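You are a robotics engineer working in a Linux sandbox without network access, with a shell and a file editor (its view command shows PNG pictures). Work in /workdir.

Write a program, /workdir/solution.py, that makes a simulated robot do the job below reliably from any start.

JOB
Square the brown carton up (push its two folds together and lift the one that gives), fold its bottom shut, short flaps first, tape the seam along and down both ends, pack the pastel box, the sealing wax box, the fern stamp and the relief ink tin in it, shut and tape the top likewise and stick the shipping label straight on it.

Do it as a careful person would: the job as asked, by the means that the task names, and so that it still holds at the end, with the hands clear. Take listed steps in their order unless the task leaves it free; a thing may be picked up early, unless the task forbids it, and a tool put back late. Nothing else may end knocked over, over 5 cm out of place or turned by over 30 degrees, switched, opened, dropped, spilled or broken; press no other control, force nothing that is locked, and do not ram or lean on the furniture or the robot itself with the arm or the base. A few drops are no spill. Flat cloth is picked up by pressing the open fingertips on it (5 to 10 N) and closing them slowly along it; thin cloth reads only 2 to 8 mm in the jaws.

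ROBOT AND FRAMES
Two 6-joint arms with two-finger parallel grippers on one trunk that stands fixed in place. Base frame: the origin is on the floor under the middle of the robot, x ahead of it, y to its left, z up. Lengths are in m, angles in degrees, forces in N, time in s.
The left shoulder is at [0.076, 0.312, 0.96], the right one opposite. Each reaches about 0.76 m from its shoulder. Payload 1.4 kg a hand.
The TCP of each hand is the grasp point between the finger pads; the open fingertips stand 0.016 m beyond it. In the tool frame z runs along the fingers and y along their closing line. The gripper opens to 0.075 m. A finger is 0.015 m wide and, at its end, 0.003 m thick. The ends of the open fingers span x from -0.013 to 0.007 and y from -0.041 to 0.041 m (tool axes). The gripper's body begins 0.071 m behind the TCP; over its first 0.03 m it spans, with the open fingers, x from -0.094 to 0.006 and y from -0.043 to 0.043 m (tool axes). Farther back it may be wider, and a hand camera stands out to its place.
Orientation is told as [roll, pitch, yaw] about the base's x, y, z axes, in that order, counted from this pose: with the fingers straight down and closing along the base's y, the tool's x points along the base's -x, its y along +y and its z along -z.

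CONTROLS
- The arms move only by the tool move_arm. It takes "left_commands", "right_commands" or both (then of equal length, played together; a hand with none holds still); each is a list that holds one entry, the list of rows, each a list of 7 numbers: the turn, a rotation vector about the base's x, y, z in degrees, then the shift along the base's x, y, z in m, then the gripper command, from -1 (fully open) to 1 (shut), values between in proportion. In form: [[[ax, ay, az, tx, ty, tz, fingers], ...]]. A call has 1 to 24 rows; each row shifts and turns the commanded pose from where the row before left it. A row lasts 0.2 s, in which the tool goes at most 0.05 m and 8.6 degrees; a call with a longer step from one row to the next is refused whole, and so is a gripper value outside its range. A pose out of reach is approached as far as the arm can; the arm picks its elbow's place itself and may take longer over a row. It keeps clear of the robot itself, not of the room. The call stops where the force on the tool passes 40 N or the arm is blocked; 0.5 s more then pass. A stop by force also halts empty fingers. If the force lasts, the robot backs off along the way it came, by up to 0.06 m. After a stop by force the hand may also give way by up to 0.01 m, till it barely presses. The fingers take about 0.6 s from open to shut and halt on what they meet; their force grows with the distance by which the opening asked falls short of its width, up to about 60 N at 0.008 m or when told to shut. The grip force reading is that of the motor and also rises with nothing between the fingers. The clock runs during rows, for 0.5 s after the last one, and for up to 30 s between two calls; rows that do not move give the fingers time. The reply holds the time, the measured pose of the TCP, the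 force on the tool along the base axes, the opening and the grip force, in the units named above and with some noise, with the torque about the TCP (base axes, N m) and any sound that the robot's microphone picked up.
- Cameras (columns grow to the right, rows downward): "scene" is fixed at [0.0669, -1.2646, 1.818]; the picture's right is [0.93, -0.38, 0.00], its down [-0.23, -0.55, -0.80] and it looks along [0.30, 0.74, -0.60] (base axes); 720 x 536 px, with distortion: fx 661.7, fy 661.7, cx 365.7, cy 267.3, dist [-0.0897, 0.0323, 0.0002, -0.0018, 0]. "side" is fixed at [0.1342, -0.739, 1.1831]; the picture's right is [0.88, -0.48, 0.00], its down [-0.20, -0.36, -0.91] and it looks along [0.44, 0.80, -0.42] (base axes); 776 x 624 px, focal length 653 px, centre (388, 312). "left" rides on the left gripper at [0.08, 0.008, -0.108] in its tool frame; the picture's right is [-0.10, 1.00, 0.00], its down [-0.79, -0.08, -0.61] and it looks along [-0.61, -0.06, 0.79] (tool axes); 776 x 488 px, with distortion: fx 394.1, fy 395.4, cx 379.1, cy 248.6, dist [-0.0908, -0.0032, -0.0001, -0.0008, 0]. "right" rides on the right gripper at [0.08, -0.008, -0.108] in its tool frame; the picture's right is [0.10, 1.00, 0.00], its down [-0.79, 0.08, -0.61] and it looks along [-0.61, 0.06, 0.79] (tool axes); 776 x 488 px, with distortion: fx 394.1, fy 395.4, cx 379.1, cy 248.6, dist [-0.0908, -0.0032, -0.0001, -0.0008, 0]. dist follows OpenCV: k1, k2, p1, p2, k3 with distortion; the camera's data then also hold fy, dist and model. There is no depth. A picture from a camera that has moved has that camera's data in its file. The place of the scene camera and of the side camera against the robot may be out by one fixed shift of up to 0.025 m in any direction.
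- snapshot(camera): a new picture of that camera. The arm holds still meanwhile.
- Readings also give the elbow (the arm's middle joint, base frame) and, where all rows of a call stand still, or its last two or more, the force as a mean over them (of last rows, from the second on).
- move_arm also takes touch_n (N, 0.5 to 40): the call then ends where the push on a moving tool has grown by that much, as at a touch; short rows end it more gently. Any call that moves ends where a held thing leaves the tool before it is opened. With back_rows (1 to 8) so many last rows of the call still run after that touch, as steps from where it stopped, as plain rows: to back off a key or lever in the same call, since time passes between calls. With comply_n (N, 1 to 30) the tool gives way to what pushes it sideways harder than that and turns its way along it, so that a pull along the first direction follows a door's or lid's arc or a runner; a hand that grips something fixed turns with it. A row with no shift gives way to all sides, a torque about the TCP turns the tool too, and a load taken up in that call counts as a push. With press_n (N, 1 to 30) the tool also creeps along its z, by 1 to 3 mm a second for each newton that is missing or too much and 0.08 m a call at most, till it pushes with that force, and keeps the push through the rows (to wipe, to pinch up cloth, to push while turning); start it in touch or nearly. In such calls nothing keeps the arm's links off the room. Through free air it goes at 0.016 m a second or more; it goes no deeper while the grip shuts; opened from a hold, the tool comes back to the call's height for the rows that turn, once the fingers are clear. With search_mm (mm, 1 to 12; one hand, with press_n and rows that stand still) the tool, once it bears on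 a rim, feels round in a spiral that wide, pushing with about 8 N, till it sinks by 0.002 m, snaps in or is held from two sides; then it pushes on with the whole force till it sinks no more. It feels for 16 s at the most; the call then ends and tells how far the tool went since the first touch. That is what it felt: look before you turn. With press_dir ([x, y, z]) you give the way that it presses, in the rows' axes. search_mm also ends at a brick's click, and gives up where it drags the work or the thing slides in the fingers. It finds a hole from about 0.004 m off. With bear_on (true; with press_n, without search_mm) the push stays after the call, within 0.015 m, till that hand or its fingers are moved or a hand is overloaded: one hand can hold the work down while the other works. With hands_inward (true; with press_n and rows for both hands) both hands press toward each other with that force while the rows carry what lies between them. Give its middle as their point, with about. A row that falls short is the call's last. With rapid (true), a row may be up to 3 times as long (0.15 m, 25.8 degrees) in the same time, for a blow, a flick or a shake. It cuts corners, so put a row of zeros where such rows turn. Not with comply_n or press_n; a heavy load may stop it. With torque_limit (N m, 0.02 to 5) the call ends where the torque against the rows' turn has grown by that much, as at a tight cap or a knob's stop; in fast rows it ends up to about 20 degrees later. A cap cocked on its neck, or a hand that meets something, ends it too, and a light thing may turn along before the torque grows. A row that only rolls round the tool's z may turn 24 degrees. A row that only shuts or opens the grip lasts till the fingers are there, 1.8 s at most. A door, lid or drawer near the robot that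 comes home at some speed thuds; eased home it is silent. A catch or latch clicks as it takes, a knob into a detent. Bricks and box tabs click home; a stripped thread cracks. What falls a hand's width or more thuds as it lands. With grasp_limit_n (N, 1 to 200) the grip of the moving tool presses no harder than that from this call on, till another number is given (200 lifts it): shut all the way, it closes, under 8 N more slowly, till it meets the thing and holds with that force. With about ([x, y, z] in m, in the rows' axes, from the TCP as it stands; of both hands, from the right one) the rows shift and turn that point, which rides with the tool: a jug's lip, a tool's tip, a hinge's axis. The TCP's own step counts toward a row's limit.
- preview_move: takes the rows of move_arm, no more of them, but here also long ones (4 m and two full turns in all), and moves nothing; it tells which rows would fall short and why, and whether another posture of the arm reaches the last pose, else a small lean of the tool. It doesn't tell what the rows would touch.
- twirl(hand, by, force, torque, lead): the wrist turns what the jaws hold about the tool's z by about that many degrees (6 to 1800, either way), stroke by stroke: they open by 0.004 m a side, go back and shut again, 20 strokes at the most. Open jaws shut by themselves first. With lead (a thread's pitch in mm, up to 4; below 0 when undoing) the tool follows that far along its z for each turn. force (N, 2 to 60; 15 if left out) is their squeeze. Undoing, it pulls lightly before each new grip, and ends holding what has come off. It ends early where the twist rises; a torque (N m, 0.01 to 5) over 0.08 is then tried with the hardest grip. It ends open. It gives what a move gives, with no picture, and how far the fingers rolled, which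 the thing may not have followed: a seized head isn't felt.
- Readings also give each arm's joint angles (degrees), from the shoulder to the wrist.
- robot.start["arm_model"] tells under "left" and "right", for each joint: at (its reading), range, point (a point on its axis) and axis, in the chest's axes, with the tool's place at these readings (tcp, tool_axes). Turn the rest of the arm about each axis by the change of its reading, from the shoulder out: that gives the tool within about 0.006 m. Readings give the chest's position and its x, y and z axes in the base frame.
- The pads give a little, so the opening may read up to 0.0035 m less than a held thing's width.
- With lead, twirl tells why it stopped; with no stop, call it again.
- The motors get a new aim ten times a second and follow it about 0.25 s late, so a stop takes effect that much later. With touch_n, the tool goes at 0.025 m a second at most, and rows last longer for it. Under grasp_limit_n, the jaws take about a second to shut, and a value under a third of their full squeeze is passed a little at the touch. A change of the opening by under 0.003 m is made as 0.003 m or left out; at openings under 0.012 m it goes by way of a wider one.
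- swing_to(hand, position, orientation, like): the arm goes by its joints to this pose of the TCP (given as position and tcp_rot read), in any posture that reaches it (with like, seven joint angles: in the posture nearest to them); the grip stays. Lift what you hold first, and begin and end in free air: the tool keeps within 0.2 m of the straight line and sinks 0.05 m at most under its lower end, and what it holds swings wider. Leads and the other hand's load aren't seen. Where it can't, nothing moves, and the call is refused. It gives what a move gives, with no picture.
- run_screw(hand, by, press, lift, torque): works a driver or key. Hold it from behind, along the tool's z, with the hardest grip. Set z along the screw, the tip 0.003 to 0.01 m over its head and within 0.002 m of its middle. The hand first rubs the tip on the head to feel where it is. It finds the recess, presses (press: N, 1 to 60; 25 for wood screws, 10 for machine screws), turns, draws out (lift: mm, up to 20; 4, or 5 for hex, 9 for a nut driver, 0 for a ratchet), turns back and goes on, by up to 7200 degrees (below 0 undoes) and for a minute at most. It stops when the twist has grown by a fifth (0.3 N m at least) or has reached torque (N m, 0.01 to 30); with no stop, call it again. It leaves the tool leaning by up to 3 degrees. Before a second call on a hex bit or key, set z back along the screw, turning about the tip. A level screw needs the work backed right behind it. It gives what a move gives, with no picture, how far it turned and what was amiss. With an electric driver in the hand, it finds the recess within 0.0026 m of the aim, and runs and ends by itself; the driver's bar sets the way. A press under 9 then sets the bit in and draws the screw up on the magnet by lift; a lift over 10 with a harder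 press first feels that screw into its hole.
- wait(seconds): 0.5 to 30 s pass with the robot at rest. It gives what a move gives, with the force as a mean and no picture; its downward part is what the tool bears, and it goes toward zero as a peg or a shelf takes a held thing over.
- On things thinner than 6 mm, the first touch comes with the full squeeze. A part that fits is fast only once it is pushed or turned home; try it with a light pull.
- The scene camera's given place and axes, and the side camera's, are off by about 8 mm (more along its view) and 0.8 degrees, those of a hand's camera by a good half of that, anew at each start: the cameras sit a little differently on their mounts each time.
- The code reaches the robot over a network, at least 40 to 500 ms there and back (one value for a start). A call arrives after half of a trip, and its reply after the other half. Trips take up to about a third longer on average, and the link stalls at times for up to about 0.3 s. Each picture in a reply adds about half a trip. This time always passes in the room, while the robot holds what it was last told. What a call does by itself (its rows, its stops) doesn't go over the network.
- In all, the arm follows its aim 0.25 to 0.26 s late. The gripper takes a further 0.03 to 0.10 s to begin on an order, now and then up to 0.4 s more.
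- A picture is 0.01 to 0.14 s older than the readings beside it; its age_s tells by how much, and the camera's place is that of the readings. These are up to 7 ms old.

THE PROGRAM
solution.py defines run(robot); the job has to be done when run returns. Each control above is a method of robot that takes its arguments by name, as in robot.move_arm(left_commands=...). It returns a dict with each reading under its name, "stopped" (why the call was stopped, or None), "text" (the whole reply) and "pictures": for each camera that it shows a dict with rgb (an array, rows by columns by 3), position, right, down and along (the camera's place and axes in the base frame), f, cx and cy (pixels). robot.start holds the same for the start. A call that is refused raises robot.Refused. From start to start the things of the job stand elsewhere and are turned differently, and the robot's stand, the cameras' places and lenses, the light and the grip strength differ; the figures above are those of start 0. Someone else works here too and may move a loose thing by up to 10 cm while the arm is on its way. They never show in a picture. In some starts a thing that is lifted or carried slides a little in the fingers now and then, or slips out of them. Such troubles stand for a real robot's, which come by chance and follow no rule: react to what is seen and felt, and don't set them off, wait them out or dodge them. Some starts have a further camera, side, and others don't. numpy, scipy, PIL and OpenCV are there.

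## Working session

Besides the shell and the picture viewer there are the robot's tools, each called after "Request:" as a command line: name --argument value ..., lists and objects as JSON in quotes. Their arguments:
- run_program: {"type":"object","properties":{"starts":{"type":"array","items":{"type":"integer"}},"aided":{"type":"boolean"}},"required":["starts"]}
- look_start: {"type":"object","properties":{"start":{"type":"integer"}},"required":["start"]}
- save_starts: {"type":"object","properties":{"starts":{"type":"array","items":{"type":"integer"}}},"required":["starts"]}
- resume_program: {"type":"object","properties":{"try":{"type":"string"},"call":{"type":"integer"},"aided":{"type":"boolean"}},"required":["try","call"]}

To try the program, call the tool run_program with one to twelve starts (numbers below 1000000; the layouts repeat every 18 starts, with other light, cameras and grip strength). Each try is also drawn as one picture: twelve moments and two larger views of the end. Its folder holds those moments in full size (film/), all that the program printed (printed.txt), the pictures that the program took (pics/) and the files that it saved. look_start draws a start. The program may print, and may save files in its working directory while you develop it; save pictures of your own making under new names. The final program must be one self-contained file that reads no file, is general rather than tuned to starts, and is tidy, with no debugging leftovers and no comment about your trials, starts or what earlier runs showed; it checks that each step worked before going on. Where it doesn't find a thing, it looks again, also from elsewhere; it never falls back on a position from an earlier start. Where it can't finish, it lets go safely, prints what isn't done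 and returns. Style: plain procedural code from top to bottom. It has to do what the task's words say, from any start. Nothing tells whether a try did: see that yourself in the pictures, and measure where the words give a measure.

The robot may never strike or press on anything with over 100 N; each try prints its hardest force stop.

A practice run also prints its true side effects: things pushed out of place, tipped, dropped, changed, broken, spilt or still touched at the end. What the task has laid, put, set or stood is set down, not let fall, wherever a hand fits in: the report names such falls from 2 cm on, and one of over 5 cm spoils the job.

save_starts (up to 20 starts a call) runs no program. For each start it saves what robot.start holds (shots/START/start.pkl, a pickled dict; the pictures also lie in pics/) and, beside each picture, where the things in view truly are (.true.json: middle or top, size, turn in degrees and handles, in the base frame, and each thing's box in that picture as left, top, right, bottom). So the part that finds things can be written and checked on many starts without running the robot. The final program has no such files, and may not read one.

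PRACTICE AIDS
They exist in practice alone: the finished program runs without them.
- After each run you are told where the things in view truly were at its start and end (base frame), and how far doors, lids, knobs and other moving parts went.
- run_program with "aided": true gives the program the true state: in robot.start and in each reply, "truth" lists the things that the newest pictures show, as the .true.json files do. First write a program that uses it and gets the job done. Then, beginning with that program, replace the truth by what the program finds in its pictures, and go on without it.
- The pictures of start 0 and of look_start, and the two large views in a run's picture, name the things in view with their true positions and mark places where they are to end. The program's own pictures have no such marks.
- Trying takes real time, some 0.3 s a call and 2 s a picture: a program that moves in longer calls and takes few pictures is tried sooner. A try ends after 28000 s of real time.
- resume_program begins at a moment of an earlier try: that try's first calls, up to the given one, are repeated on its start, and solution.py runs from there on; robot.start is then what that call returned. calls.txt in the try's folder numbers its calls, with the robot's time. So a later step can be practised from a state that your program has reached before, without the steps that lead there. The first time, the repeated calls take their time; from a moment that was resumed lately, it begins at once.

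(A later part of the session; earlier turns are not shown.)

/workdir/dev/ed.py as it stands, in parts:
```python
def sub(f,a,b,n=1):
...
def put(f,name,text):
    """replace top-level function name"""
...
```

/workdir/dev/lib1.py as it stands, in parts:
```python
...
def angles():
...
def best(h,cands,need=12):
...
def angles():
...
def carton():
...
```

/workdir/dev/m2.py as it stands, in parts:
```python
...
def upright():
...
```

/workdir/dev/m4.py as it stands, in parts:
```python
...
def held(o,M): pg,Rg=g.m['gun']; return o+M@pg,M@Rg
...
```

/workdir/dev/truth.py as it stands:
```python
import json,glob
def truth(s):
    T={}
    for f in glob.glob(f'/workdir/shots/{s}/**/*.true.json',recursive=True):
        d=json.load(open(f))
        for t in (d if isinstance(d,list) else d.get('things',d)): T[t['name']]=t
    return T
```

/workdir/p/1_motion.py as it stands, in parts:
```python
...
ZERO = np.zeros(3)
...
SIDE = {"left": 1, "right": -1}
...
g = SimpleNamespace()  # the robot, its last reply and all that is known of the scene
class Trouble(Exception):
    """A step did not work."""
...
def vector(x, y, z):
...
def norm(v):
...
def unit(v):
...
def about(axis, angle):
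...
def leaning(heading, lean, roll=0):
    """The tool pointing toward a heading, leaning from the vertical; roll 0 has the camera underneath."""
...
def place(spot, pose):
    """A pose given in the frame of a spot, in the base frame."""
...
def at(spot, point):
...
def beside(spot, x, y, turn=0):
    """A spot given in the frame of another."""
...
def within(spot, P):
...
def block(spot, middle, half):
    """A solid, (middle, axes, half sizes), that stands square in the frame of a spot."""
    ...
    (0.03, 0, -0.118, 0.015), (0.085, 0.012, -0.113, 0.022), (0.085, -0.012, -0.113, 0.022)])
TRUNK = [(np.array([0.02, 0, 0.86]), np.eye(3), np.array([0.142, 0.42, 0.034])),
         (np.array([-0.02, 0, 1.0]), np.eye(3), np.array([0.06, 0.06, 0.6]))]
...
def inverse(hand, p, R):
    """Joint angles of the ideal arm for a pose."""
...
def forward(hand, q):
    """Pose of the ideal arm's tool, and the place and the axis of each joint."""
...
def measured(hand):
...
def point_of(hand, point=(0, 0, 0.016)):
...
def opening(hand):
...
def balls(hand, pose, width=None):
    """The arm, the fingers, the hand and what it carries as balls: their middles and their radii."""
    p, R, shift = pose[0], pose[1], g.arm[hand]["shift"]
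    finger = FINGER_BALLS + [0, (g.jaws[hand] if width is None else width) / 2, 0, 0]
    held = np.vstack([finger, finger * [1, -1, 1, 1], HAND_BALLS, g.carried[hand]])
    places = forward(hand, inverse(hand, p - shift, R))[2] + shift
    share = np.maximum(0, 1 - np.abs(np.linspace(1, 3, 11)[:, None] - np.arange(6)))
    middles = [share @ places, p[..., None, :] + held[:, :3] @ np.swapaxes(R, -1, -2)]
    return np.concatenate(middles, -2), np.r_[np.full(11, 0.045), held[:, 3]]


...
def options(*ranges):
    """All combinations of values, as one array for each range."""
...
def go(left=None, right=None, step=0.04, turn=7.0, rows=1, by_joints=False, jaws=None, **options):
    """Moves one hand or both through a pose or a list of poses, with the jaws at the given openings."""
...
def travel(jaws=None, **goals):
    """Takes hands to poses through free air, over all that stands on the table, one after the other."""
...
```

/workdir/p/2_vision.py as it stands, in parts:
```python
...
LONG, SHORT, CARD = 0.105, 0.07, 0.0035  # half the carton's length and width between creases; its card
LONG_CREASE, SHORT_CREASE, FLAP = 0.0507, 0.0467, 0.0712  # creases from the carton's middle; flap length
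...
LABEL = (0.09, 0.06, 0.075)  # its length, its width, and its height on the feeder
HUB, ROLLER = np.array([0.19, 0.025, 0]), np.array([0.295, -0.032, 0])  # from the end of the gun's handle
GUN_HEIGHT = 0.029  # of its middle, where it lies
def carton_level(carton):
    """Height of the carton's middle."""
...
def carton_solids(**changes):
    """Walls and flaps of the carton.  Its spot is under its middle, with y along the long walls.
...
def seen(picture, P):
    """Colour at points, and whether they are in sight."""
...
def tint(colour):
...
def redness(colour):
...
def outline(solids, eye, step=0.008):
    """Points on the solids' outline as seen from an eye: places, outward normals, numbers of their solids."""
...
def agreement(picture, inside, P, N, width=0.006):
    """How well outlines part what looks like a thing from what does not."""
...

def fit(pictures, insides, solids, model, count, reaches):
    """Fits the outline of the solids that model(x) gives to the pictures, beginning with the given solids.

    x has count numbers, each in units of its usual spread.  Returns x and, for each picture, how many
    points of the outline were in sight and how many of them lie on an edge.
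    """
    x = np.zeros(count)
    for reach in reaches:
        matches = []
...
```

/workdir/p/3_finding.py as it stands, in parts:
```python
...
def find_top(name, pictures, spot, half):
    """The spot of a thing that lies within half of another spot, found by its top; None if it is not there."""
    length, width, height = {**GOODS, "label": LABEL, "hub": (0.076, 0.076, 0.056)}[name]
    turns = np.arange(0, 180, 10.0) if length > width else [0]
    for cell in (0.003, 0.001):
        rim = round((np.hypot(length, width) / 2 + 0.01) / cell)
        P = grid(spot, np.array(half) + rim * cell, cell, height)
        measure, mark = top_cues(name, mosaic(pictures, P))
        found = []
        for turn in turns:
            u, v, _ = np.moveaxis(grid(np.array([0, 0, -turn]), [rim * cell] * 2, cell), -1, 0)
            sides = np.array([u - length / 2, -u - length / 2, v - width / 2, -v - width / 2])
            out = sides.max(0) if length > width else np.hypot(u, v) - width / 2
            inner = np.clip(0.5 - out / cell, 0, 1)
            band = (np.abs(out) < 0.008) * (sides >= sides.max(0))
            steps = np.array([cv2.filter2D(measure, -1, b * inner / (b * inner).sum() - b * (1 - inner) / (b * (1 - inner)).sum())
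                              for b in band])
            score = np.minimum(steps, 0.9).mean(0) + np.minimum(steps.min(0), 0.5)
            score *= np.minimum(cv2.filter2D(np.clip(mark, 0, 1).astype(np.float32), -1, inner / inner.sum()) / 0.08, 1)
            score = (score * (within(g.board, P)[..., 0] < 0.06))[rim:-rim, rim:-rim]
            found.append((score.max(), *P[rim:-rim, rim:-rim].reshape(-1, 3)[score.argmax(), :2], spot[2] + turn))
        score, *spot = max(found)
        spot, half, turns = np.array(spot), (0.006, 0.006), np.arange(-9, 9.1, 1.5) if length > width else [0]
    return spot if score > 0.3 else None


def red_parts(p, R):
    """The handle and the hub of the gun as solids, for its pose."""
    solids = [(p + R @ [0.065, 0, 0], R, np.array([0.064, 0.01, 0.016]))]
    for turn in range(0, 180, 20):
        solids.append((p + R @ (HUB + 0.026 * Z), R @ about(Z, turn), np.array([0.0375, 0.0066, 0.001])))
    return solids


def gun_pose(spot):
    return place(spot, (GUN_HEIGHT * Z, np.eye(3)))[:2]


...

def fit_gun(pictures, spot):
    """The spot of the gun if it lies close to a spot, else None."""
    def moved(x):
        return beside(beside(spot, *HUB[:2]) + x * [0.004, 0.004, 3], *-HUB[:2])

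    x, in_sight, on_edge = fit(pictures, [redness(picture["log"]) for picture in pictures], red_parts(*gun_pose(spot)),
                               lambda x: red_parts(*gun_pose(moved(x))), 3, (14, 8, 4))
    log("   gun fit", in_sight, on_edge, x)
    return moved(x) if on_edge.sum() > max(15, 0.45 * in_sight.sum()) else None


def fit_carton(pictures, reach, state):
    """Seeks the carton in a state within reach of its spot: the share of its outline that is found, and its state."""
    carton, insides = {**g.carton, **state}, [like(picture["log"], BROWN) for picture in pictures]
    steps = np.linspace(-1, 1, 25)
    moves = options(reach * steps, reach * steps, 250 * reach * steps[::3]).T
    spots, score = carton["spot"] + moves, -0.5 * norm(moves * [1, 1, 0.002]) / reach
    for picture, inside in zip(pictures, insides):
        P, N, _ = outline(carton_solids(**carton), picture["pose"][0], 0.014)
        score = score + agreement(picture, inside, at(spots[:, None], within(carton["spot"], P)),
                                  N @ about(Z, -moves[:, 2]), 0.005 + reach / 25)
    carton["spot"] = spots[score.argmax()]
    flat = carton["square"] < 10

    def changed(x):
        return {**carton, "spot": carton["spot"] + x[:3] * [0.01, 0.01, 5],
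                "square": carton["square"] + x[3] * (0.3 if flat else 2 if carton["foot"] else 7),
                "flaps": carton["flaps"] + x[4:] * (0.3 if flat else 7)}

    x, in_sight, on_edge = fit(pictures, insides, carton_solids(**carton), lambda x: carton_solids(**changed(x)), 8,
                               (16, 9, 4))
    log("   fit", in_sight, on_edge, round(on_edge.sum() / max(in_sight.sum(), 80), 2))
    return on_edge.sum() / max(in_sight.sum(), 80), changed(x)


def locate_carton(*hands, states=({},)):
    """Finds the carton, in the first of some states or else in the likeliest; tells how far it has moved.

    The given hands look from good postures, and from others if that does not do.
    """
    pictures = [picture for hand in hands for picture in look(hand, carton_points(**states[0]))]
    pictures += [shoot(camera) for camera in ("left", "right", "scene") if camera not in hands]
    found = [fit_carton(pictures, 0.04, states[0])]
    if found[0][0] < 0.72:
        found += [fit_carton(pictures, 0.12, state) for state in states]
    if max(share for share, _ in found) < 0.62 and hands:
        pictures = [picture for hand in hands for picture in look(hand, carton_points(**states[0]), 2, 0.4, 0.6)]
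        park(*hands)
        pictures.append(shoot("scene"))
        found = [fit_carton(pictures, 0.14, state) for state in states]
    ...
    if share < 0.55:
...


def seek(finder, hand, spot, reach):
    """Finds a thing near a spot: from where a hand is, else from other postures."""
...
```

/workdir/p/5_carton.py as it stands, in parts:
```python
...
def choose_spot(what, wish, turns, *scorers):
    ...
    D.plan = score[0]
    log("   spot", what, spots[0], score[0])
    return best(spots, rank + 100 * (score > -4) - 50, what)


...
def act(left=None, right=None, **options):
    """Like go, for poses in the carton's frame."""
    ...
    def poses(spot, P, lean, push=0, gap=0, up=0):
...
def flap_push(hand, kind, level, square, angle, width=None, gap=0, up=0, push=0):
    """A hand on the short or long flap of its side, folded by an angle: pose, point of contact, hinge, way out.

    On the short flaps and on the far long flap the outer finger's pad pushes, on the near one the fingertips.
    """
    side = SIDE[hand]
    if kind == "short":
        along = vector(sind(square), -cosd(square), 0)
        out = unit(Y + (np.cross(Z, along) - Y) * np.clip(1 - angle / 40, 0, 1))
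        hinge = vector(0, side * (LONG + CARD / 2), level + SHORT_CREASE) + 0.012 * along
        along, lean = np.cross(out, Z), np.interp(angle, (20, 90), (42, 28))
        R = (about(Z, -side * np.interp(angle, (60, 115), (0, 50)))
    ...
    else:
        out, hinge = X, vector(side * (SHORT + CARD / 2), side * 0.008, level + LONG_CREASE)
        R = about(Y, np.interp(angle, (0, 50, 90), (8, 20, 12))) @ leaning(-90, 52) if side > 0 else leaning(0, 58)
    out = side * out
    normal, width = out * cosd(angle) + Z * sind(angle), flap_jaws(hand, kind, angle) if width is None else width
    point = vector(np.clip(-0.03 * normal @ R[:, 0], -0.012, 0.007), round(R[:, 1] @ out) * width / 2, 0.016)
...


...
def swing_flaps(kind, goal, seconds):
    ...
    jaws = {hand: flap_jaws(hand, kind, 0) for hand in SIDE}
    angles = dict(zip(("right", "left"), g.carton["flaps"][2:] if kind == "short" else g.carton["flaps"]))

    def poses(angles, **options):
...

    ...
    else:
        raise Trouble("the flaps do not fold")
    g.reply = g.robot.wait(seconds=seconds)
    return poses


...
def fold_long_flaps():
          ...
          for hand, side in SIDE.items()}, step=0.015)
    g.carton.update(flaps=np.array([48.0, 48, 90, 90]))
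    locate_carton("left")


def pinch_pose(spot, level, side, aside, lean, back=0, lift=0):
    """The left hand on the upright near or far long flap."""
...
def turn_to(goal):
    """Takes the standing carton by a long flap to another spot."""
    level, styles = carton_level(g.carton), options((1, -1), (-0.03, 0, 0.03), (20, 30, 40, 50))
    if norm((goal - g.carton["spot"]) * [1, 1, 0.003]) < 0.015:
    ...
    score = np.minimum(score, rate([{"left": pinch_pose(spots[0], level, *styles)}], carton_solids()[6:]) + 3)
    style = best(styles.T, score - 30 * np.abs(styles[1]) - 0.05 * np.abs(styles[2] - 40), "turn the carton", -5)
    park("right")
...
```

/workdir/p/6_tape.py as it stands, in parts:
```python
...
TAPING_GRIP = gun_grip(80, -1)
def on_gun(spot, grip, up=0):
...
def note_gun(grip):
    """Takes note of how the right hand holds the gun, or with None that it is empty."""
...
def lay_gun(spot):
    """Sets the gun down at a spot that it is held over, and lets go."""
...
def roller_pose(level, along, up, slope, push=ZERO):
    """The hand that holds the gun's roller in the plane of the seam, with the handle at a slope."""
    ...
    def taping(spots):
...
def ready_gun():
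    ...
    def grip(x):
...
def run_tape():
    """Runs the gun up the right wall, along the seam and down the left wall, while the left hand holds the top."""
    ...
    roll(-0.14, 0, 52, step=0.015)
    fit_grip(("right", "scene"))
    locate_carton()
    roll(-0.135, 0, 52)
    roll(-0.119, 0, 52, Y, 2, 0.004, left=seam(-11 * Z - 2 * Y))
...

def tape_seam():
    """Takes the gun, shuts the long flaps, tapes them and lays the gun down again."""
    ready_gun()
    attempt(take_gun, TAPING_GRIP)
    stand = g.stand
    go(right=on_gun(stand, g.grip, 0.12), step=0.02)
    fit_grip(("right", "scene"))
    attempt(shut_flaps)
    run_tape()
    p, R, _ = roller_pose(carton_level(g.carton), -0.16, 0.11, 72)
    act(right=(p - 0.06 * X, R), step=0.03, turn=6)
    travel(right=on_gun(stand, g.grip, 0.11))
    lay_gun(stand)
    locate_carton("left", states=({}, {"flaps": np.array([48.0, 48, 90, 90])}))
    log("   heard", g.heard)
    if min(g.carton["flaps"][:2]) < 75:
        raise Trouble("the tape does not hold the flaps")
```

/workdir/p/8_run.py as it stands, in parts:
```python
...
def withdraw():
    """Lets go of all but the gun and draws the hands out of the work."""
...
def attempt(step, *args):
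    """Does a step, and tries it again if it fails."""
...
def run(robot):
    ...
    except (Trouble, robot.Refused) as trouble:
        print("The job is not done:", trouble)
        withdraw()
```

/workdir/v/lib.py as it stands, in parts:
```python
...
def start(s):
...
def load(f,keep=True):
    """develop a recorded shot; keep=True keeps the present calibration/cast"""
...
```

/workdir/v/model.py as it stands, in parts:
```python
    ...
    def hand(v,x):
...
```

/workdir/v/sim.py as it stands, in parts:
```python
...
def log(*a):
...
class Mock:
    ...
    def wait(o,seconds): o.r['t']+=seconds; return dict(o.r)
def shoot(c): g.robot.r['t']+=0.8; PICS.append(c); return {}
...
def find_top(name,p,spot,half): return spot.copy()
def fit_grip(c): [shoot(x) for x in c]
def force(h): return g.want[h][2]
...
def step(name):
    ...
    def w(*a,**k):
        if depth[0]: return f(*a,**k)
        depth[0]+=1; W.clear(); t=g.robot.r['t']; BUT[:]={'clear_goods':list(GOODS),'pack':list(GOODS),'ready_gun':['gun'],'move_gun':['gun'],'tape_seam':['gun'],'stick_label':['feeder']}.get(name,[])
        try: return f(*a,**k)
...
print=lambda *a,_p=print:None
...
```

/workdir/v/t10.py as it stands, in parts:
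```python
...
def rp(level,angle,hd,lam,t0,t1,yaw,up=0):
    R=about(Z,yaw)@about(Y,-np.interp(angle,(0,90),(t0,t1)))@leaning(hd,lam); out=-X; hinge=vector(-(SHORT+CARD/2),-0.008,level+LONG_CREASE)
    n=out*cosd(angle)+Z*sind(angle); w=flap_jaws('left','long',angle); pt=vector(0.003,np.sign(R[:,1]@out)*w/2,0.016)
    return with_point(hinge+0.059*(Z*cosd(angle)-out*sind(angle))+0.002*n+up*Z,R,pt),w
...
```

```bash
cd /workdir; cp -r p p_070; cat > /tmp/e1.py <<'EOF'
exec(open('/workdir/dev/ed.py').read())
# --- arm model
sub(1,'''    places = forward(hand, inverse(hand, p - shift, R))[2] + shift
    share = np.maximum(0, 1 - np.abs(np.linspace(1, 3, 11)[:, None] - np.arange(6)))
    middles = [share @ places, p[..., None, :] + held[:, :3] @ np.swapaxes(R, -1, -2)]
''','''    _, _, places, pins = forward(hand, inverse(hand, p - shift, R))
    share = np.maximum(0, 1 - np.abs(np.linspace(1, 3, 11)[:, None] - np.arange(6)))
    knee = np.cross(unit(places[..., 3:4, :] - places[..., 2:3, :]), pins[..., 2:3, :])
    middles = [share @ places + shift + KNEE[:, None] * knee, p[..., None, :] + held[:, :3] @ np.swapaxes(R, -1, -2)]
''')
sub(1,'''TRUNK = [''','''KNEE = np.r_[np.zeros(6), 0.05, 0.037, 0.025, 0.012, 0]  # how far the forearm stands out from the line of its joints
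TRUNK = [''')
# --- gun shape, coarse search
sub(2,'np.array([0.19, 0.025, 0])','np.array([0.1894, 0.0265, 0])')
sub(3,'(0.076, 0.076, 0.056)','(0.074, 0.074, 0.054)')
put(3,'red_parts','''
def red_parts(spot):
    """The handle and the hub of the lying gun as solids."""
    hub = beside(spot, *HUB[:2])
    return [block(spot, (0.066, 0, GUN_HEIGHT), (0.064, 0.0107, 0.014))] + [
        block(hub + turn * Z, (GUN_HEIGHT + 0.0235) * Z, (0.036, 0.0063, 0.001)) for turn in range(0, 180, 20)]
''')
put(3,'gun_pose','')
put(3,'fit_gun','''
def fit_gun(pictures, spot):
    """The spot of the gun if it lies close to a spot, else None."""
    def moved(x):
        return beside(hub + x * [0.004, 0.004, 3], *-HUB[:2])

    insides = [redness(picture["log"]) for picture in pictures]
    hub = rough_fit(pictures, insides, red_parts(spot), beside(spot, *HUB[:2]), 0.018, 0.008)
    x, in_sight, on_edge = fit(pictures, insides, red_parts(moved(ZERO)), lambda x: red_parts(moved(x)), 3, (12, 7, 4))
    log("   gun fit", in_sight, on_edge, x)
    return moved(x) if on_edge.sum() > max(15, 0.45 * in_sight.sum()) else None
''')
sub(3,'''    steps = np.linspace(-1, 1, 25)
    moves = options(reach * steps, reach * steps, 250 * reach * steps[::3]).T
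    spots, score = carton["spot"] + moves, -0.5 * norm(moves * [1, 1, 0.002]) / reach
    for picture, inside in zip(pictures, insides):
        P, N, _ = outline(carton_solids(**carton), picture["pose"][0], 0.014)
        score = score + agreement(picture, inside, at(spots[:, None], within(carton["spot"], P)),
                                  N @ about(Z, -moves[:, 2]), 0.005 + reach / 25)
    carton["spot"] = spots[score.argmax()]
''','''    carton["spot"] = rough_fit(pictures, insides, carton_solids(**carton), carton["spot"], reach, 0.014)
''')
sub(2,'''def fit(pictures,''','''def rough_fit(pictures, insides, solids, spot, reach, step):
    """The spot, within reach of their own, at which the solids' outline suits the pictures best."""
    steps = np.linspace(-reach, reach, 25)
    moves = options(steps, steps, 250 * steps[::3]).T
    score = -0.5 * norm(moves * [1, 1, 0.002]) / reach
    for picture, inside in zip(pictures, insides):
        P, N, _ = outline(solids, picture["pose"][0], step)
        score = score + agreement(picture, inside, at(spot + moves[:, None], within(spot, P)),
                                  N @ about(Z, -moves[:, 2]), 0.005 + reach / 25)
    return spot + moves[score.argmax()]


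def fit(pictures,''')
sub(3,'found[0][0] < 0.72','found[0][0] < 0.78')
# --- long flaps
sub(5,'''    """A hand on the short or long flap of its side, folded by an angle: pose, point of contact, hinge, way out.

    On the short flaps and on the far long flap the outer finger's pad pushes, on the near one the fingertips.
    """''','''    """The outer finger's pad on a hand's short or long flap, folded by an angle: pose, contact, hinge, way out."""''')
sub(5,'''@ leaning(-90, 52) if side > 0 else leaning(0, 58)''','''@ leaning(-90, 52)
        R = R if hand == "left" else about(Y, -28) @ leaning(-90, 0)''')
put(5,'flap_jaws','''
def flap_jaws(kind, angle):
    return np.interp(angle, *{"short": ((45, 65, 95), (0.05, 0.04, 0)), "long": ((10, 40, 60), (0.045, 0.032, 0.02))}[kind])
''')
sub(5,'flap_jaws(hand, kind,','flap_jaws(kind,',0)
sub(5,'''    g.reply = g.robot.wait(seconds=seconds)
    return poses
''','''    if kind == "short":
        go(**poses({hand: angles[hand] + 6 for hand in SIDE}, push=max(pushes.values()) + 1.5), rows=2)
    g.reply = g.robot.wait(seconds=seconds)
    return poses
''')
sub(5,'''    g.carton.update(flaps=np.array([48.0, 48, 90, 90]))
    locate_carton("left")
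''','''    states = [{"flaps": np.r_[longs, 90.0, 90]} for longs in ((48, 48), (0, 0), (0, 35), (35, 0))]
    g.carton.update(states[0])
    locate_carton("left", states=states)
    if min(g.carton["flaps"]) < 33:
        raise Trouble("the long flaps do not stay down")
''')
put(5,'pinch_pose','''
def pinch_pose(spot, side, aside, lean, back=0, lift=0):
    """The left hand on the near or the far long flap of the standing carton."""
    folded = about(Y, -side * np.where(side > 0, *g.carton["flaps"][1::-1]))
    R = folded @ leaning(-90, lean)
    P = vector(side * (SHORT + CARD / 2), aside, carton_level(g.carton) + LONG_CREASE + lift) + folded @ (0.055 * Z)
    return place(spot, (P - back * unit(R[..., 2] - folded @ Z), R))
''')
sub(5,'level, styles = carton_level(g.carton), options((1, -1)','styles = options((1, -1)')
for a in ('spot','spots[0]','goal'): sub(5,f'pinch_pose({a}, level,',f'pinch_pose({a},',0)
sub(5,'''    style = best(styles.T, score - 30''','''    score -= 0.2 * np.maximum(np.where(styles[0] > 0, *g.carton["flaps"][1::-1]) - 10, 0)
    style = best(styles.T, score - 30''')
# --- gun in the hand
put(6,'fit_grip','''
def roll_shift():
    """How far ahead of its place the right camera sees the rim of the roll, with the gun held for taping."""
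    picture, (p, R), shifts = shoot("right"), measured("right"), np.arange(0.017, -0.017, -0.0002)
    P = vector(0.1354 + shifts[:, None], np.linspace(0.015, 0.025, 7), 0.0235)
    yellow = tint(seen(picture, p + (P - g.grip[0]) @ g.grip[1] @ R.T)[0].mean(1))[:, 1]
    log("   roll shift", 1000 * shifts[4 + (yellow[:-8] - yellow[8:]).argmax()], (yellow[:-8] - yellow[8:]).max())
    return shifts[4 + (yellow[:-8] - yellow[8:]).argmax()]


def stow_gun():
    """Lays the gun down where it was taken, or finds it if it has left the hand."""
    if g.grip and opening("right") < 0.012:
        under = np.r_[point_of("right", g.load["right"][1])[:2], g.stand[2]]
        note_gun(None)
        g.gun = seek(find_gun, "right", under, 0.13)
    elif g.grip:
        travel(right=on_gun(g.stand, g.grip, 0.11))
        lay_gun(g.stand)
''')
sub(6,'''    fit_grip(("right", "scene"))
    locate_carton()
''','''    if abs(roll_shift()) > 0.003:
        raise Trouble("the gun has slid in the fingers")
    locate_carton()
''')
put(6,'tape_seam','''
def tape_seam():
    """Takes the gun, shuts the long flaps, tapes them and lays the gun down again."""
    stow_gun()
    ready_gun()
    attempt(take_gun, TAPING_GRIP)
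    note_gun((g.grip[0] - roll_shift() * X, g.grip[1]))
    go(right=on_gun(g.stand, g.grip, 0.12), step=0.02)
    roll_shift()
    attempt(shut_flaps)
    run_tape()
    p, R, _ = roller_pose(carton_level(g.carton), -0.16, 0.11, 72)
    act(right=(p - 0.06 * X, R), step=0.03, turn=6)
    roll_shift()
    stow_gun()
    locate_carton("left", states=({}, {"flaps": np.array([48.0, 48, 90, 90])}))
    log("   heard", g.heard)
    if min(g.carton["flaps"][:2]) < 75:
        raise Trouble("the tape does not hold the flaps")
''')
sub(8,'''    tape_seam()
''','''    attempt(tape_seam)
''')
sub(8,'''        print("The job is not done:", trouble)
        withdraw()
''','''        print("The job is not done:", trouble)
        withdraw()
        try:
            stow_gun()
        except (Trouble, robot.Refused) as trouble:
            print("The gun is not laid down:", trouble)
''')
EOF
python3 /tmp/e1.py; sed -i 's/^def fit_grip.*/def roll_shift(): shoot("right"); return 0/' v/sim.py; grep -n "gun_pose\|red_parts" p/*.py; grep -n "shot\|gun fit\|grip fit\|== 11" runs/070_start4/log.txt | awk '/== 11/{f=1} f' | head -20; ls runs/070_start4 | head -30 | tr '\n' ' '
```

```text
p/3_finding.py:147:def red_parts(spot):
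p/3_finding.py:173:    hub = rough_fit(pictures, insides, red_parts(spot), beside(spot, *HUB[:2]), 0.018, 0.008)
p/3_finding.py:174:    x, in_sight, on_edge = fit(pictures, insides, red_parts(moved(ZERO)), lambda x: red_parts(moved(x)), 3, (12, 7, 4))
329:== 11 tape_seam  t=520.4 real=1063
331:   shot 74 right
332:   gun fit [50] [35] [ 0.396 -0.353 -0.372]
336:   shot 75 right
337:   shot 76 scene
338:   grip fit [14  0] [4 0] [-0.546 -0.096 -0.003  0.002 -0.001 -0.095]
calls.txt film film.png log.txt mark01.pkl mark02.pkl mark03.pkl mark04.pkl mark05.pkl mark06.pkl mark07.pkl mark08.pkl mark09.pkl mark10.pkl mark11.pkl pics printed.txt shot000.pkl shot001.pkl shot002.pkl shot003.pkl shot004.pkl shot005.pkl shot006.pkl shot007.pkl shot008.pkl shot009.pkl shot010.pkl shot011.pkl shot012.pkl 
```

```bash
cd /workdir; cat > /tmp/e2.py <<'EOF'
exec(open('/workdir/dev/ed.py').read())
sub(5,'''    folded = about(Y, -side * np.where(side > 0, *g.carton["flaps"][1::-1]))
''','''    folded = about(Y, -side * long_fold(side))
''')
sub(5,'''    score -= 0.2 * np.maximum(np.where(styles[0] > 0, *g.carton["flaps"][1::-1]) - 10, 0)
    style = best(styles.T, score - 30''','''    score -= 0.1 * long_fold(styles[0])
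    style = best(styles.T, score - 30''')
sub(5,'''def pinch_pose(''','''def long_fold(side):
    """How far the near (-1) or the far (1) long flap is folded in, unless it stands about upright."""
    angle = np.where(side > 0, g.carton["flaps"][1], g.carton["flaps"][0])
    return angle * (angle > 20)


def pinch_pose(''')
sub(5,'''    angles = dict(zip(("right", "left"), g.carton["flaps"][2:] if kind == "short" else g.carton["flaps"]))
''','''    begun = g.carton["flaps"][2:] if kind == "short" else g.carton["flaps"]
    angles = dict(zip(("right", "left"), (begun - 8) * (begun > 20)))
''')
EOF
python3 /tmp/e2.py; cat > /tmp/t1.py <<'EOF'
exec(open('/workdir/v/lib.py').read())
import re
log=print
start(0)
for run in ('070_start0','070_start4','070_start1'):
    L=open(f'/workdir/runs/{run}/log.txt').read().split('\n')
    for i,l in enumerate(L):
        if 'gun fit' in l and 'shot' in L[i-1] and 'right' in L[i-1]:
            n=int(L[i-1].split()[1]); pic=load(f'/workdir/runs/{run}/shot{n:03d}.pkl',False)
            if g.gun is None: continue
            t=pic['truth']['red tape gun']; s=fit_gun([pic],g.gun)
            print(run,n,l.strip(),g.gun,s, None if s is None else (1000*(at(s,[0.06,0,0.029])-t['handles'][0])).round(), t.get('turn'))
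        if 'grip fit' in l:
            n=int(L[i-2].split()[1]); pic=load(f'/workdir/runs/{run}/shot{n:03d}.pkl',False); shoot=lambda c:pic
            print(run,n,'shift',roll_shift())
EOF
python3 /tmp/t1.py
```

```text
   gun fit [37] [36] [-1.147  0.319  0.178]
070_start0 22 gun fit [37] [29] [-1.241 -0.295 -0.086] [ 0.434 -0.442  7.088] [ 0.43  -0.442  6.498] [-6.  1.  0.] None
   gun fit [41] [40] [-1.188 -0.007  0.539]
070_start0 23 gun fit [37] [28] [-0.588 -0.418  0.53 ] [ 0.431 -0.606 40.   ] [ 0.432 -0.603 39.367] [-7. -1.  0.] None
   gun fit [36] [36] [-0.437 -0.341 -0.432]
070_start4 24 gun fit [35] [32] [-0.374 -0.296  0.032] [ 0.273 -0.539 12.681] [ 0.273 -0.538 11.386] [ 1. -3.  0.] None
   gun fit [38] [38] [-0.665 -0.138 -0.033]
070_start4 25 gun fit [35] [29] [-0.112 -0.331  0.409] [ 0.3   -0.658 20.   ] [ 0.302 -0.656 19.901] [ 0. -3.  0.] None
   gun fit [46] [45] [ 0.523  0.383 -0.176]
070_start4 74 gun fit [50] [35] [ 0.396 -0.353 -0.372] [ 0.295 -0.66  21.226] [ 0.302 -0.656 19.573] [ 1. -3.  0.] None
   roll shift 11.000000000000037 0.473526
070_start4 75 shift 0.011000000000000038
   gun fit [40] [40] [-0.056 -0.584 -0.55 ]
070_start1 24 gun fit [39] [35] [ 0.326 -0.62   0.254] [ 0.348 -0.491 19.043] [ 0.351 -0.493 18.518] [ 6. -2.  0.] None
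   gun fit [42] [42] [-0.437 -0.127 -0.193]
070_start1 25 gun fit [37] [30] [-0.148 -0.558  0.166] [ 0.378 -0.627 30.   ] [ 0.378 -0.624 29.422] [ 1. -2.  0.] None
   gun fit [47] [46] [0.227 0.71  0.02 ]
070_start1 68 gun fit [50] [34] [ 0.402 -0.028 -0.43 ] [ 0.37  -0.63  30.497] [ 0.377 -0.623 29.431] [-0. -1.  0.] None
   roll shift 12.400000000000029 0.5432539
070_start1 69 shift 0.012400000000000029
```

```bash
cd /workdir; (timeout 500 python3 v/sim.py 0 > /tmp/s0.txt 2>&1 &) ; timeout 500 python3 v/sim.py 4; sleep 5; cat /tmp/s0.txt; grep -n "468\.\|467\." runs/070_start0/calls.txt | head
```

```text
--- 4 t=1096 calls=423 pics=144 cpu=127
  square_up[83s] trunkr-6@square_up:166 arms5@square_up:170
  fold_short_flaps[56s] arms4@fold_short_flaps:366
  spot tape the carton 460,-100,50 1
  fold_long_flaps[39s] arms4@fold_long_flaps:375
  tape_seam[128s] easer-1@run_tape:182
  topple[47s] trunkl-1@transfer:233
  fold_short_flaps[56s] arms3@fold_short_flaps:366
  spot tape the carton 440,-60,40 1
  fold_long_flaps[38s] arms3@fold_long_flaps:375
  tape_seam[153s] thingsr-68@move_gun:71 arms14@run_tape:205
  move_gun[22s] thingsr-28@move_gun:71
  DONE
--- 0 t=1025 calls=388 pics=130 cpu=90
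  square_up[67s] arms-2@square_up:170 lackl-14@locate_carton:201
  fold_short_flaps[57s] arms4@fold_short_flaps:366
  spot tape the carton 470,-100,45 1
  fold_long_flaps[41s] arms4@fold_long_flaps:375
  topple[44s] easel-1@transfer:244
  fold_short_flaps[59s] arms3@fold_short_flaps:366
  spot tape the carton 470,-100,45 1
  fold_long_flaps[38s] arms4@fold_long_flaps:375
  DONE
178:178 468.1 s move_arm
179:179 468.6 s snapshot
```

```bash
cd /workdir; cat v/lay.py; sed -n 176,186p runs/070_start0/calls.txt; dev/mk all
```

```text
exec(open('/workdir/v/lib.py').read())
D=SimpleNamespace(); log=lambda *a:None
def layout(s):
    """world as in the truth; table, board and gun from the (uncalibrated) scene picture"""
    st=start(s); f=f'/tmp/lay{s}.pkl'; t=truth(s)
    if not os.path.exists(f):
        pics=[develop(st['pictures']['scene'],'scene')]; g.table=find_table(pics)
        if s==15: g.table=np.array([0.21,-0.57,0])
        fl=find_flat_carton(pics); g.carton={'spot':fl}
        c=t['brown carton']; sp=np.r_[(np.array(c['centre'])+0.07*about(Z,c['yaw'])[:,0])[:2],c['yaw']+90]; off=(sp-fl)*[1,1,0]
        pics[0]['hand']='x'; g.board=find_board(pics); gun=find_gun(pics,facing(0.24,-0.28)+10*Z,(0.26,0.22))
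        if gun is None: print('no gun',s)
        if s in (13,17): gun=np.array([0.015,-0.27,-30])-off+(s==13)*np.array([-0.05,-0.06,0])
        pickle.dump((g.table+off,g.board+off,sp,None if gun is None else gun+off,off),open(f,'wb'))
    g.table,g.board,sp,g.gun,off=pickle.load(open(f,'rb')); g.home=g.gun
    g.carton={"spot":sp,"lying":True,"square":2,"foot":0,"flaps":np.zeros(4)}
    sp=lambda n:np.r_[t[n]['centre'][:2],t[n]['yaw']+90*(t[n]['size'][1]>t[n]['size'][0])]
    g.goods={n:sp(n) for n in GOODS}; g.feeder=sp('shipping label'); g.feeder[2]=wrap(g.feeder[2],180); return off
176 461.5 s move_arm
177 463.1 s move_arm
178 468.1 s move_arm
179 468.6 s snapshot
180 469.4 s snapshot
181 470.2 s snapshot
182 477.5 s move_arm
183 482.6 s move_arm
184 483.1 s snapshot
185 484.0 s snapshot
186 484.9 s snapshot
```

Request:
resume_program --try "070_start0" --call 179 --aided true

```text
start 0: the program ran to its end; ended at 469 s after 0 calls; force stops 0; side effects: none; picture: runs/071_start0/film.png
truly, at the start (base frame, m): brown carton middle [0.54, -0.063, 0.722], turned -111.0 degrees; pastel box middle [0.405, 0.252, 0.731], turned -26.0 degrees; brown carton inside top [0.498, -0.047, 0.793], turned -111.0 degrees; sealing wax box middle [0.414, 0.148, 0.73], turned -4.0 degrees; fern stamp middle [0.572, 0.229, 0.732], turned -149.0 degrees; relief ink tin middle [0.535, 0.124, 0.737], turned 62.0 degrees; shipping label middle [0.703, 0.185, 0.795], turned -78.0 degrees; brown carton back bottom flap middle [0.409, -0.163, 0.731], turned to 0.0 degrees (shut 90.0, open 0.0); brown carton front bottom flap middle [0.459, -0.032, 0.722], turned to 0.0 degrees (shut 90.0, open 0.0); brown carton right bottom flap middle [0.4, -0.197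, 0.724], turned to -0.0 degrees (shut 90.0, open 0.0); brown carton left bottom flap middle [0.476, -0.001, 0.728], turned to 0.0 degrees (shut 90.0, open 0.0); brown carton back wall middle [0.489, -0.194, 0.731], turned to 178.0 degrees (shut 90.0, open 0.0); brown carton right wall middle [0.477, -0.227, 0.724], turned to 2.0 degrees (shut 90.0, open 0.0); brown carton left wall middle [0.553, -0.031, 0.728], turned to 2.0 degrees (shut 90.0, open 0.0); brown carton back top flap middle [0.57, -0.225, 0.731], turned to 0.0 degrees (shut 90.0, open 0.0); brown carton right top flap middle [0.554, -0.256, 0.724], turned to -0.0 degrees (shut 90.0, open 0.0)
truly, at the end (base frame, m): brown carton middle [0.427, -0.129, 0.841], turned -45.0 degrees; pastel box middle [0.405, 0.252, 0.731], turned -26.0 degrees; brown carton inside top [0.477, -0.079, 0.886], turned -45.0 degrees; sealing wax box middle [0.521, 0.334, 0.73], turned 3.0 degrees; fern stamp middle [0.572, 0.229, 0.732], turned -149.0 degrees; relief ink tin middle [0.411, 0.391, 0.737], turned 1.0 degrees; shipping label middle [0.703, 0.185, 0.795], turned -78.0 degrees; brown carton front bottom flap middle [0.426, -0.13, 0.928], turned to -0.6 degrees (shut 90.0, open 0.0); brown carton left bottom flap middle [0.428, -0.032, 0.889], turned to 88.0 degrees (shut 90.0, open 0.0); brown carton back bottom flap middle [0.533, -0.032, 0.928], turned to -1.4 degrees (shut 90.0, open 0.0); brown carton left wall middle [0.404, -0.005, 0.841], turned to 87.2 degrees (shut 90.0, open 0.0); brown carton right bottom flap middle [0.531, -0.13, 0.889], turned to 88.5 degrees (shut 90.0, open 0.0); brown carton back wall middle [0.533, -0.032, 0.841], turned to 92.8 degrees (shut 90.0, open 0.0); brown carton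 right wall middle [0.555, -0.156, 0.841], turned to 87.2 degrees (shut 90.0, open 0.0); brown carton left top flap middle [0.404, -0.005, 0.759], turned to 0.0 degrees (shut 90.0, open 0.0); brown carton front top flap middle [0.427, -0.129, 0.755], turned to 0.6 degrees (shut 90.0, open 0.0)
truly, parts that move: brown carton back bottom flap turns from 90 (shut) to 0 (open) degrees: 0 at the start, -6.1 to 1.6 on the way, -1.4 at the end; brown carton front bottom flap turns from 90 (shut) to 0 (open) degrees: 0 at the start, -1.9 to 1 on the way, -0.6 at the end; brown carton right bottom flap turns from 90 (shut) to 0 (open) degrees: -0 at the start, -0 to 146.1 on the way, 88.5 at the end; brown carton left bottom flap turns from 90 (shut) to 0 (open) degrees: 0 at the start, 0 to 145.4 on the way, 88 at the end; brown carton back wall turns from 90 (shut) to 0 (open) degrees: 178 at the start, 45 to 178 on the way, 92.8 at the end; brown carton right wall turns from 90 (shut) to 0 (open) degrees: 2 at the start, 2 to 135 on the way, 87.2 at the end; brown carton left wall turns from 90 (shut) to 0 (open) degrees: 2 at the start, 2 to 135 on the way, 87.2 at the end; brown carton back top flap turns from 90 (shut) to 0 (open) degrees: 0 at the start, 0 to 1.3 on the way, 1.3 at the end
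```

```bash
cd /workdir; cat runs/071_start0/log.txt; cat runs/071_start0/printed.txt
```

```text
   TEXT ['taken']
NO MATCH
```

Request:
resume_program --try "070_start0" --call 178 --aided true

```text
start 0: the program crashed; ended at 744 s after 125 calls; force stops 0; side effects: none; picture: runs/072_start0/film.png
truly, at the start (base frame, m): brown carton middle [0.54, -0.063, 0.722], turned -111.0 degrees; pastel box middle [0.405, 0.252, 0.731], turned -26.0 degrees; brown carton inside top [0.498, -0.047, 0.793], turned -111.0 degrees; sealing wax box middle [0.414, 0.148, 0.73], turned -4.0 degrees; fern stamp middle [0.572, 0.229, 0.732], turned -149.0 degrees; relief ink tin middle [0.535, 0.124, 0.737], turned 62.0 degrees; shipping label middle [0.703, 0.185, 0.795], turned -78.0 degrees; brown carton back bottom flap middle [0.409, -0.163, 0.731], turned to 0.0 degrees (shut 90.0, open 0.0); brown carton front bottom flap middle [0.459, -0.032, 0.722], turned to 0.0 degrees (shut 90.0, open 0.0); brown carton right bottom flap middle [0.4, -0.197, 0.724], turned to -0.0 degrees (shut 90.0, open 0.0); brown carton left bottom flap middle [0.476, -0.001, 0.728], turned to 0.0 degrees (shut 90.0, open 0.0); brown carton back wall middle [0.489, -0.194, 0.731], turned to 178.0 degrees (shut 90.0, open 0.0); brown carton right wall middle [0.477, -0.227, 0.724], turned to 2.0 degrees (shut 90.0, open 0.0); brown carton left wall middle [0.553, -0.031, 0.728], turned to 2.0 degrees (shut 90.0, open 0.0); brown carton back top flap middle [0.57, -0.225, 0.731], turned to 0.0 degrees (shut 90.0, open 0.0); brown carton right top flap middle [0.554, -0.256, 0.724], turned to -0.0 degrees (shut 90.0, open 0.0)
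truly, at the end (base frame, m): brown carton middle [0.509, -0.019, 0.865], turned -108.0 degrees; pastel box middle [0.405, 0.252, 0.731], turned -26.0 degrees; brown carton inside top [0.551, -0.033, 0.794], turned -108.0 degrees; sealing wax box middle [0.521, 0.334, 0.73], turned 3.0 degrees; fern stamp middle [0.572, 0.229, 0.732], turned -149.0 degrees; relief ink tin middle [0.411, 0.391, 0.737], turned 1.0 degrees; shipping label middle [0.703, 0.185, 0.795], turned -78.0 degrees; brown carton right wall middle [0.474, -0.124, 0.793], turned to 87.2 degrees (shut 90.0, open 0.0); brown carton right bottom flap middle [0.53, -0.105, 0.792], turned to 89.7 degrees (shut 90.0, open 0.0); brown carton front bottom flap middle [0.557, -0.035, 0.83], turned to 89.8 degrees (shut 90.0, open 0.0); brown carton right top flap middle [0.396, -0.097, 0.794], turned to -0.0 degrees (shut 90.0, open 0.0); brown carton front top flap middle [0.427, 0.008, 0.865], turned to 0.8 degrees (shut 90.0, open 0.0); brown carton back bottom flap middle [0.555, -0.041, 0.757], turned to 90.0 degrees (shut 90.0, open 0.0); brown carton left bottom flap middle [0.575, 0.03, 0.795], turned to 89.7 degrees (shut 90.0, open 0.0); brown carton back wall middle [0.507, -0.025, 0.722], turned to 92.8 degrees (shut 90.0, open 0.0); brown carton back top flap middle [0.425, 0.002, 0.722], turned to 0.8 degrees (shut 90.0, open 0.0)
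truly, parts that move: brown carton back bottom flap turns from 90 (shut) to 0 (open) degrees: 0 at the start, -6.1 to 90.2 on the way, 90 at the end; brown carton front bottom flap turns from 90 (shut) to 0 (open) degrees: 0 at the start, -1.9 to 90.3 on the way, 89.8 at the end; brown carton right bottom flap turns from 90 (shut) to 0 (open) degrees: -0 at the start, -0 to 146.1 on the way, 89.7 at the end; brown carton left bottom flap turns from 90 (shut) to 0 (open) degrees: 0 at the start, 0 to 145.4 on the way, 89.7 at the end; brown carton back wall turns from 90 (shut) to 0 (open) degrees: 178 at the start, 45 to 178 on the way, 92.8 at the end; brown carton right wall turns from 90 (shut) to 0 (open) degrees: 2 at the start, 2 to 135 on the way, 87.2 at the end; brown carton left wall turns from 90 (shut) to 0 (open) degrees: 2 at the start, 2 to 135 on the way, 87.2 at the end; brown carton back top flap turns from 90 (shut) to 0 (open) degrees: 0 at the start, -1.1 to 1.6 on the way, 0.8 at the end
Traceback (most recent call last):
  File "solution.py", line 2055, in run
    job()
    ~~~^^
  File "solution.py", line 2043, in job
    attempt(stand_up, packing_spot())
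    ~~~~~~~^^^^^^^^^^^^^^^^^^^^^^^^^^
  File "solution.py", line 1994, in attempt
    return step(*args)
  File "solution.py", line 2140, in wrapped
    try: return _f(*a, **k)
                ~~^^^^^^^^^
  File "solution.py", line 1414, in stand_up
    park("right")
    ~~~~^^^^^^^^^
  File "solution.py", line 808, in park
    eye = np.array(g.robot.start["pictures"]["scene"]["position"])
                   ~~~~~~~~~~~~~~~~~~~~~~~~~^^^^^^^^^
KeyError: 'scene'
```

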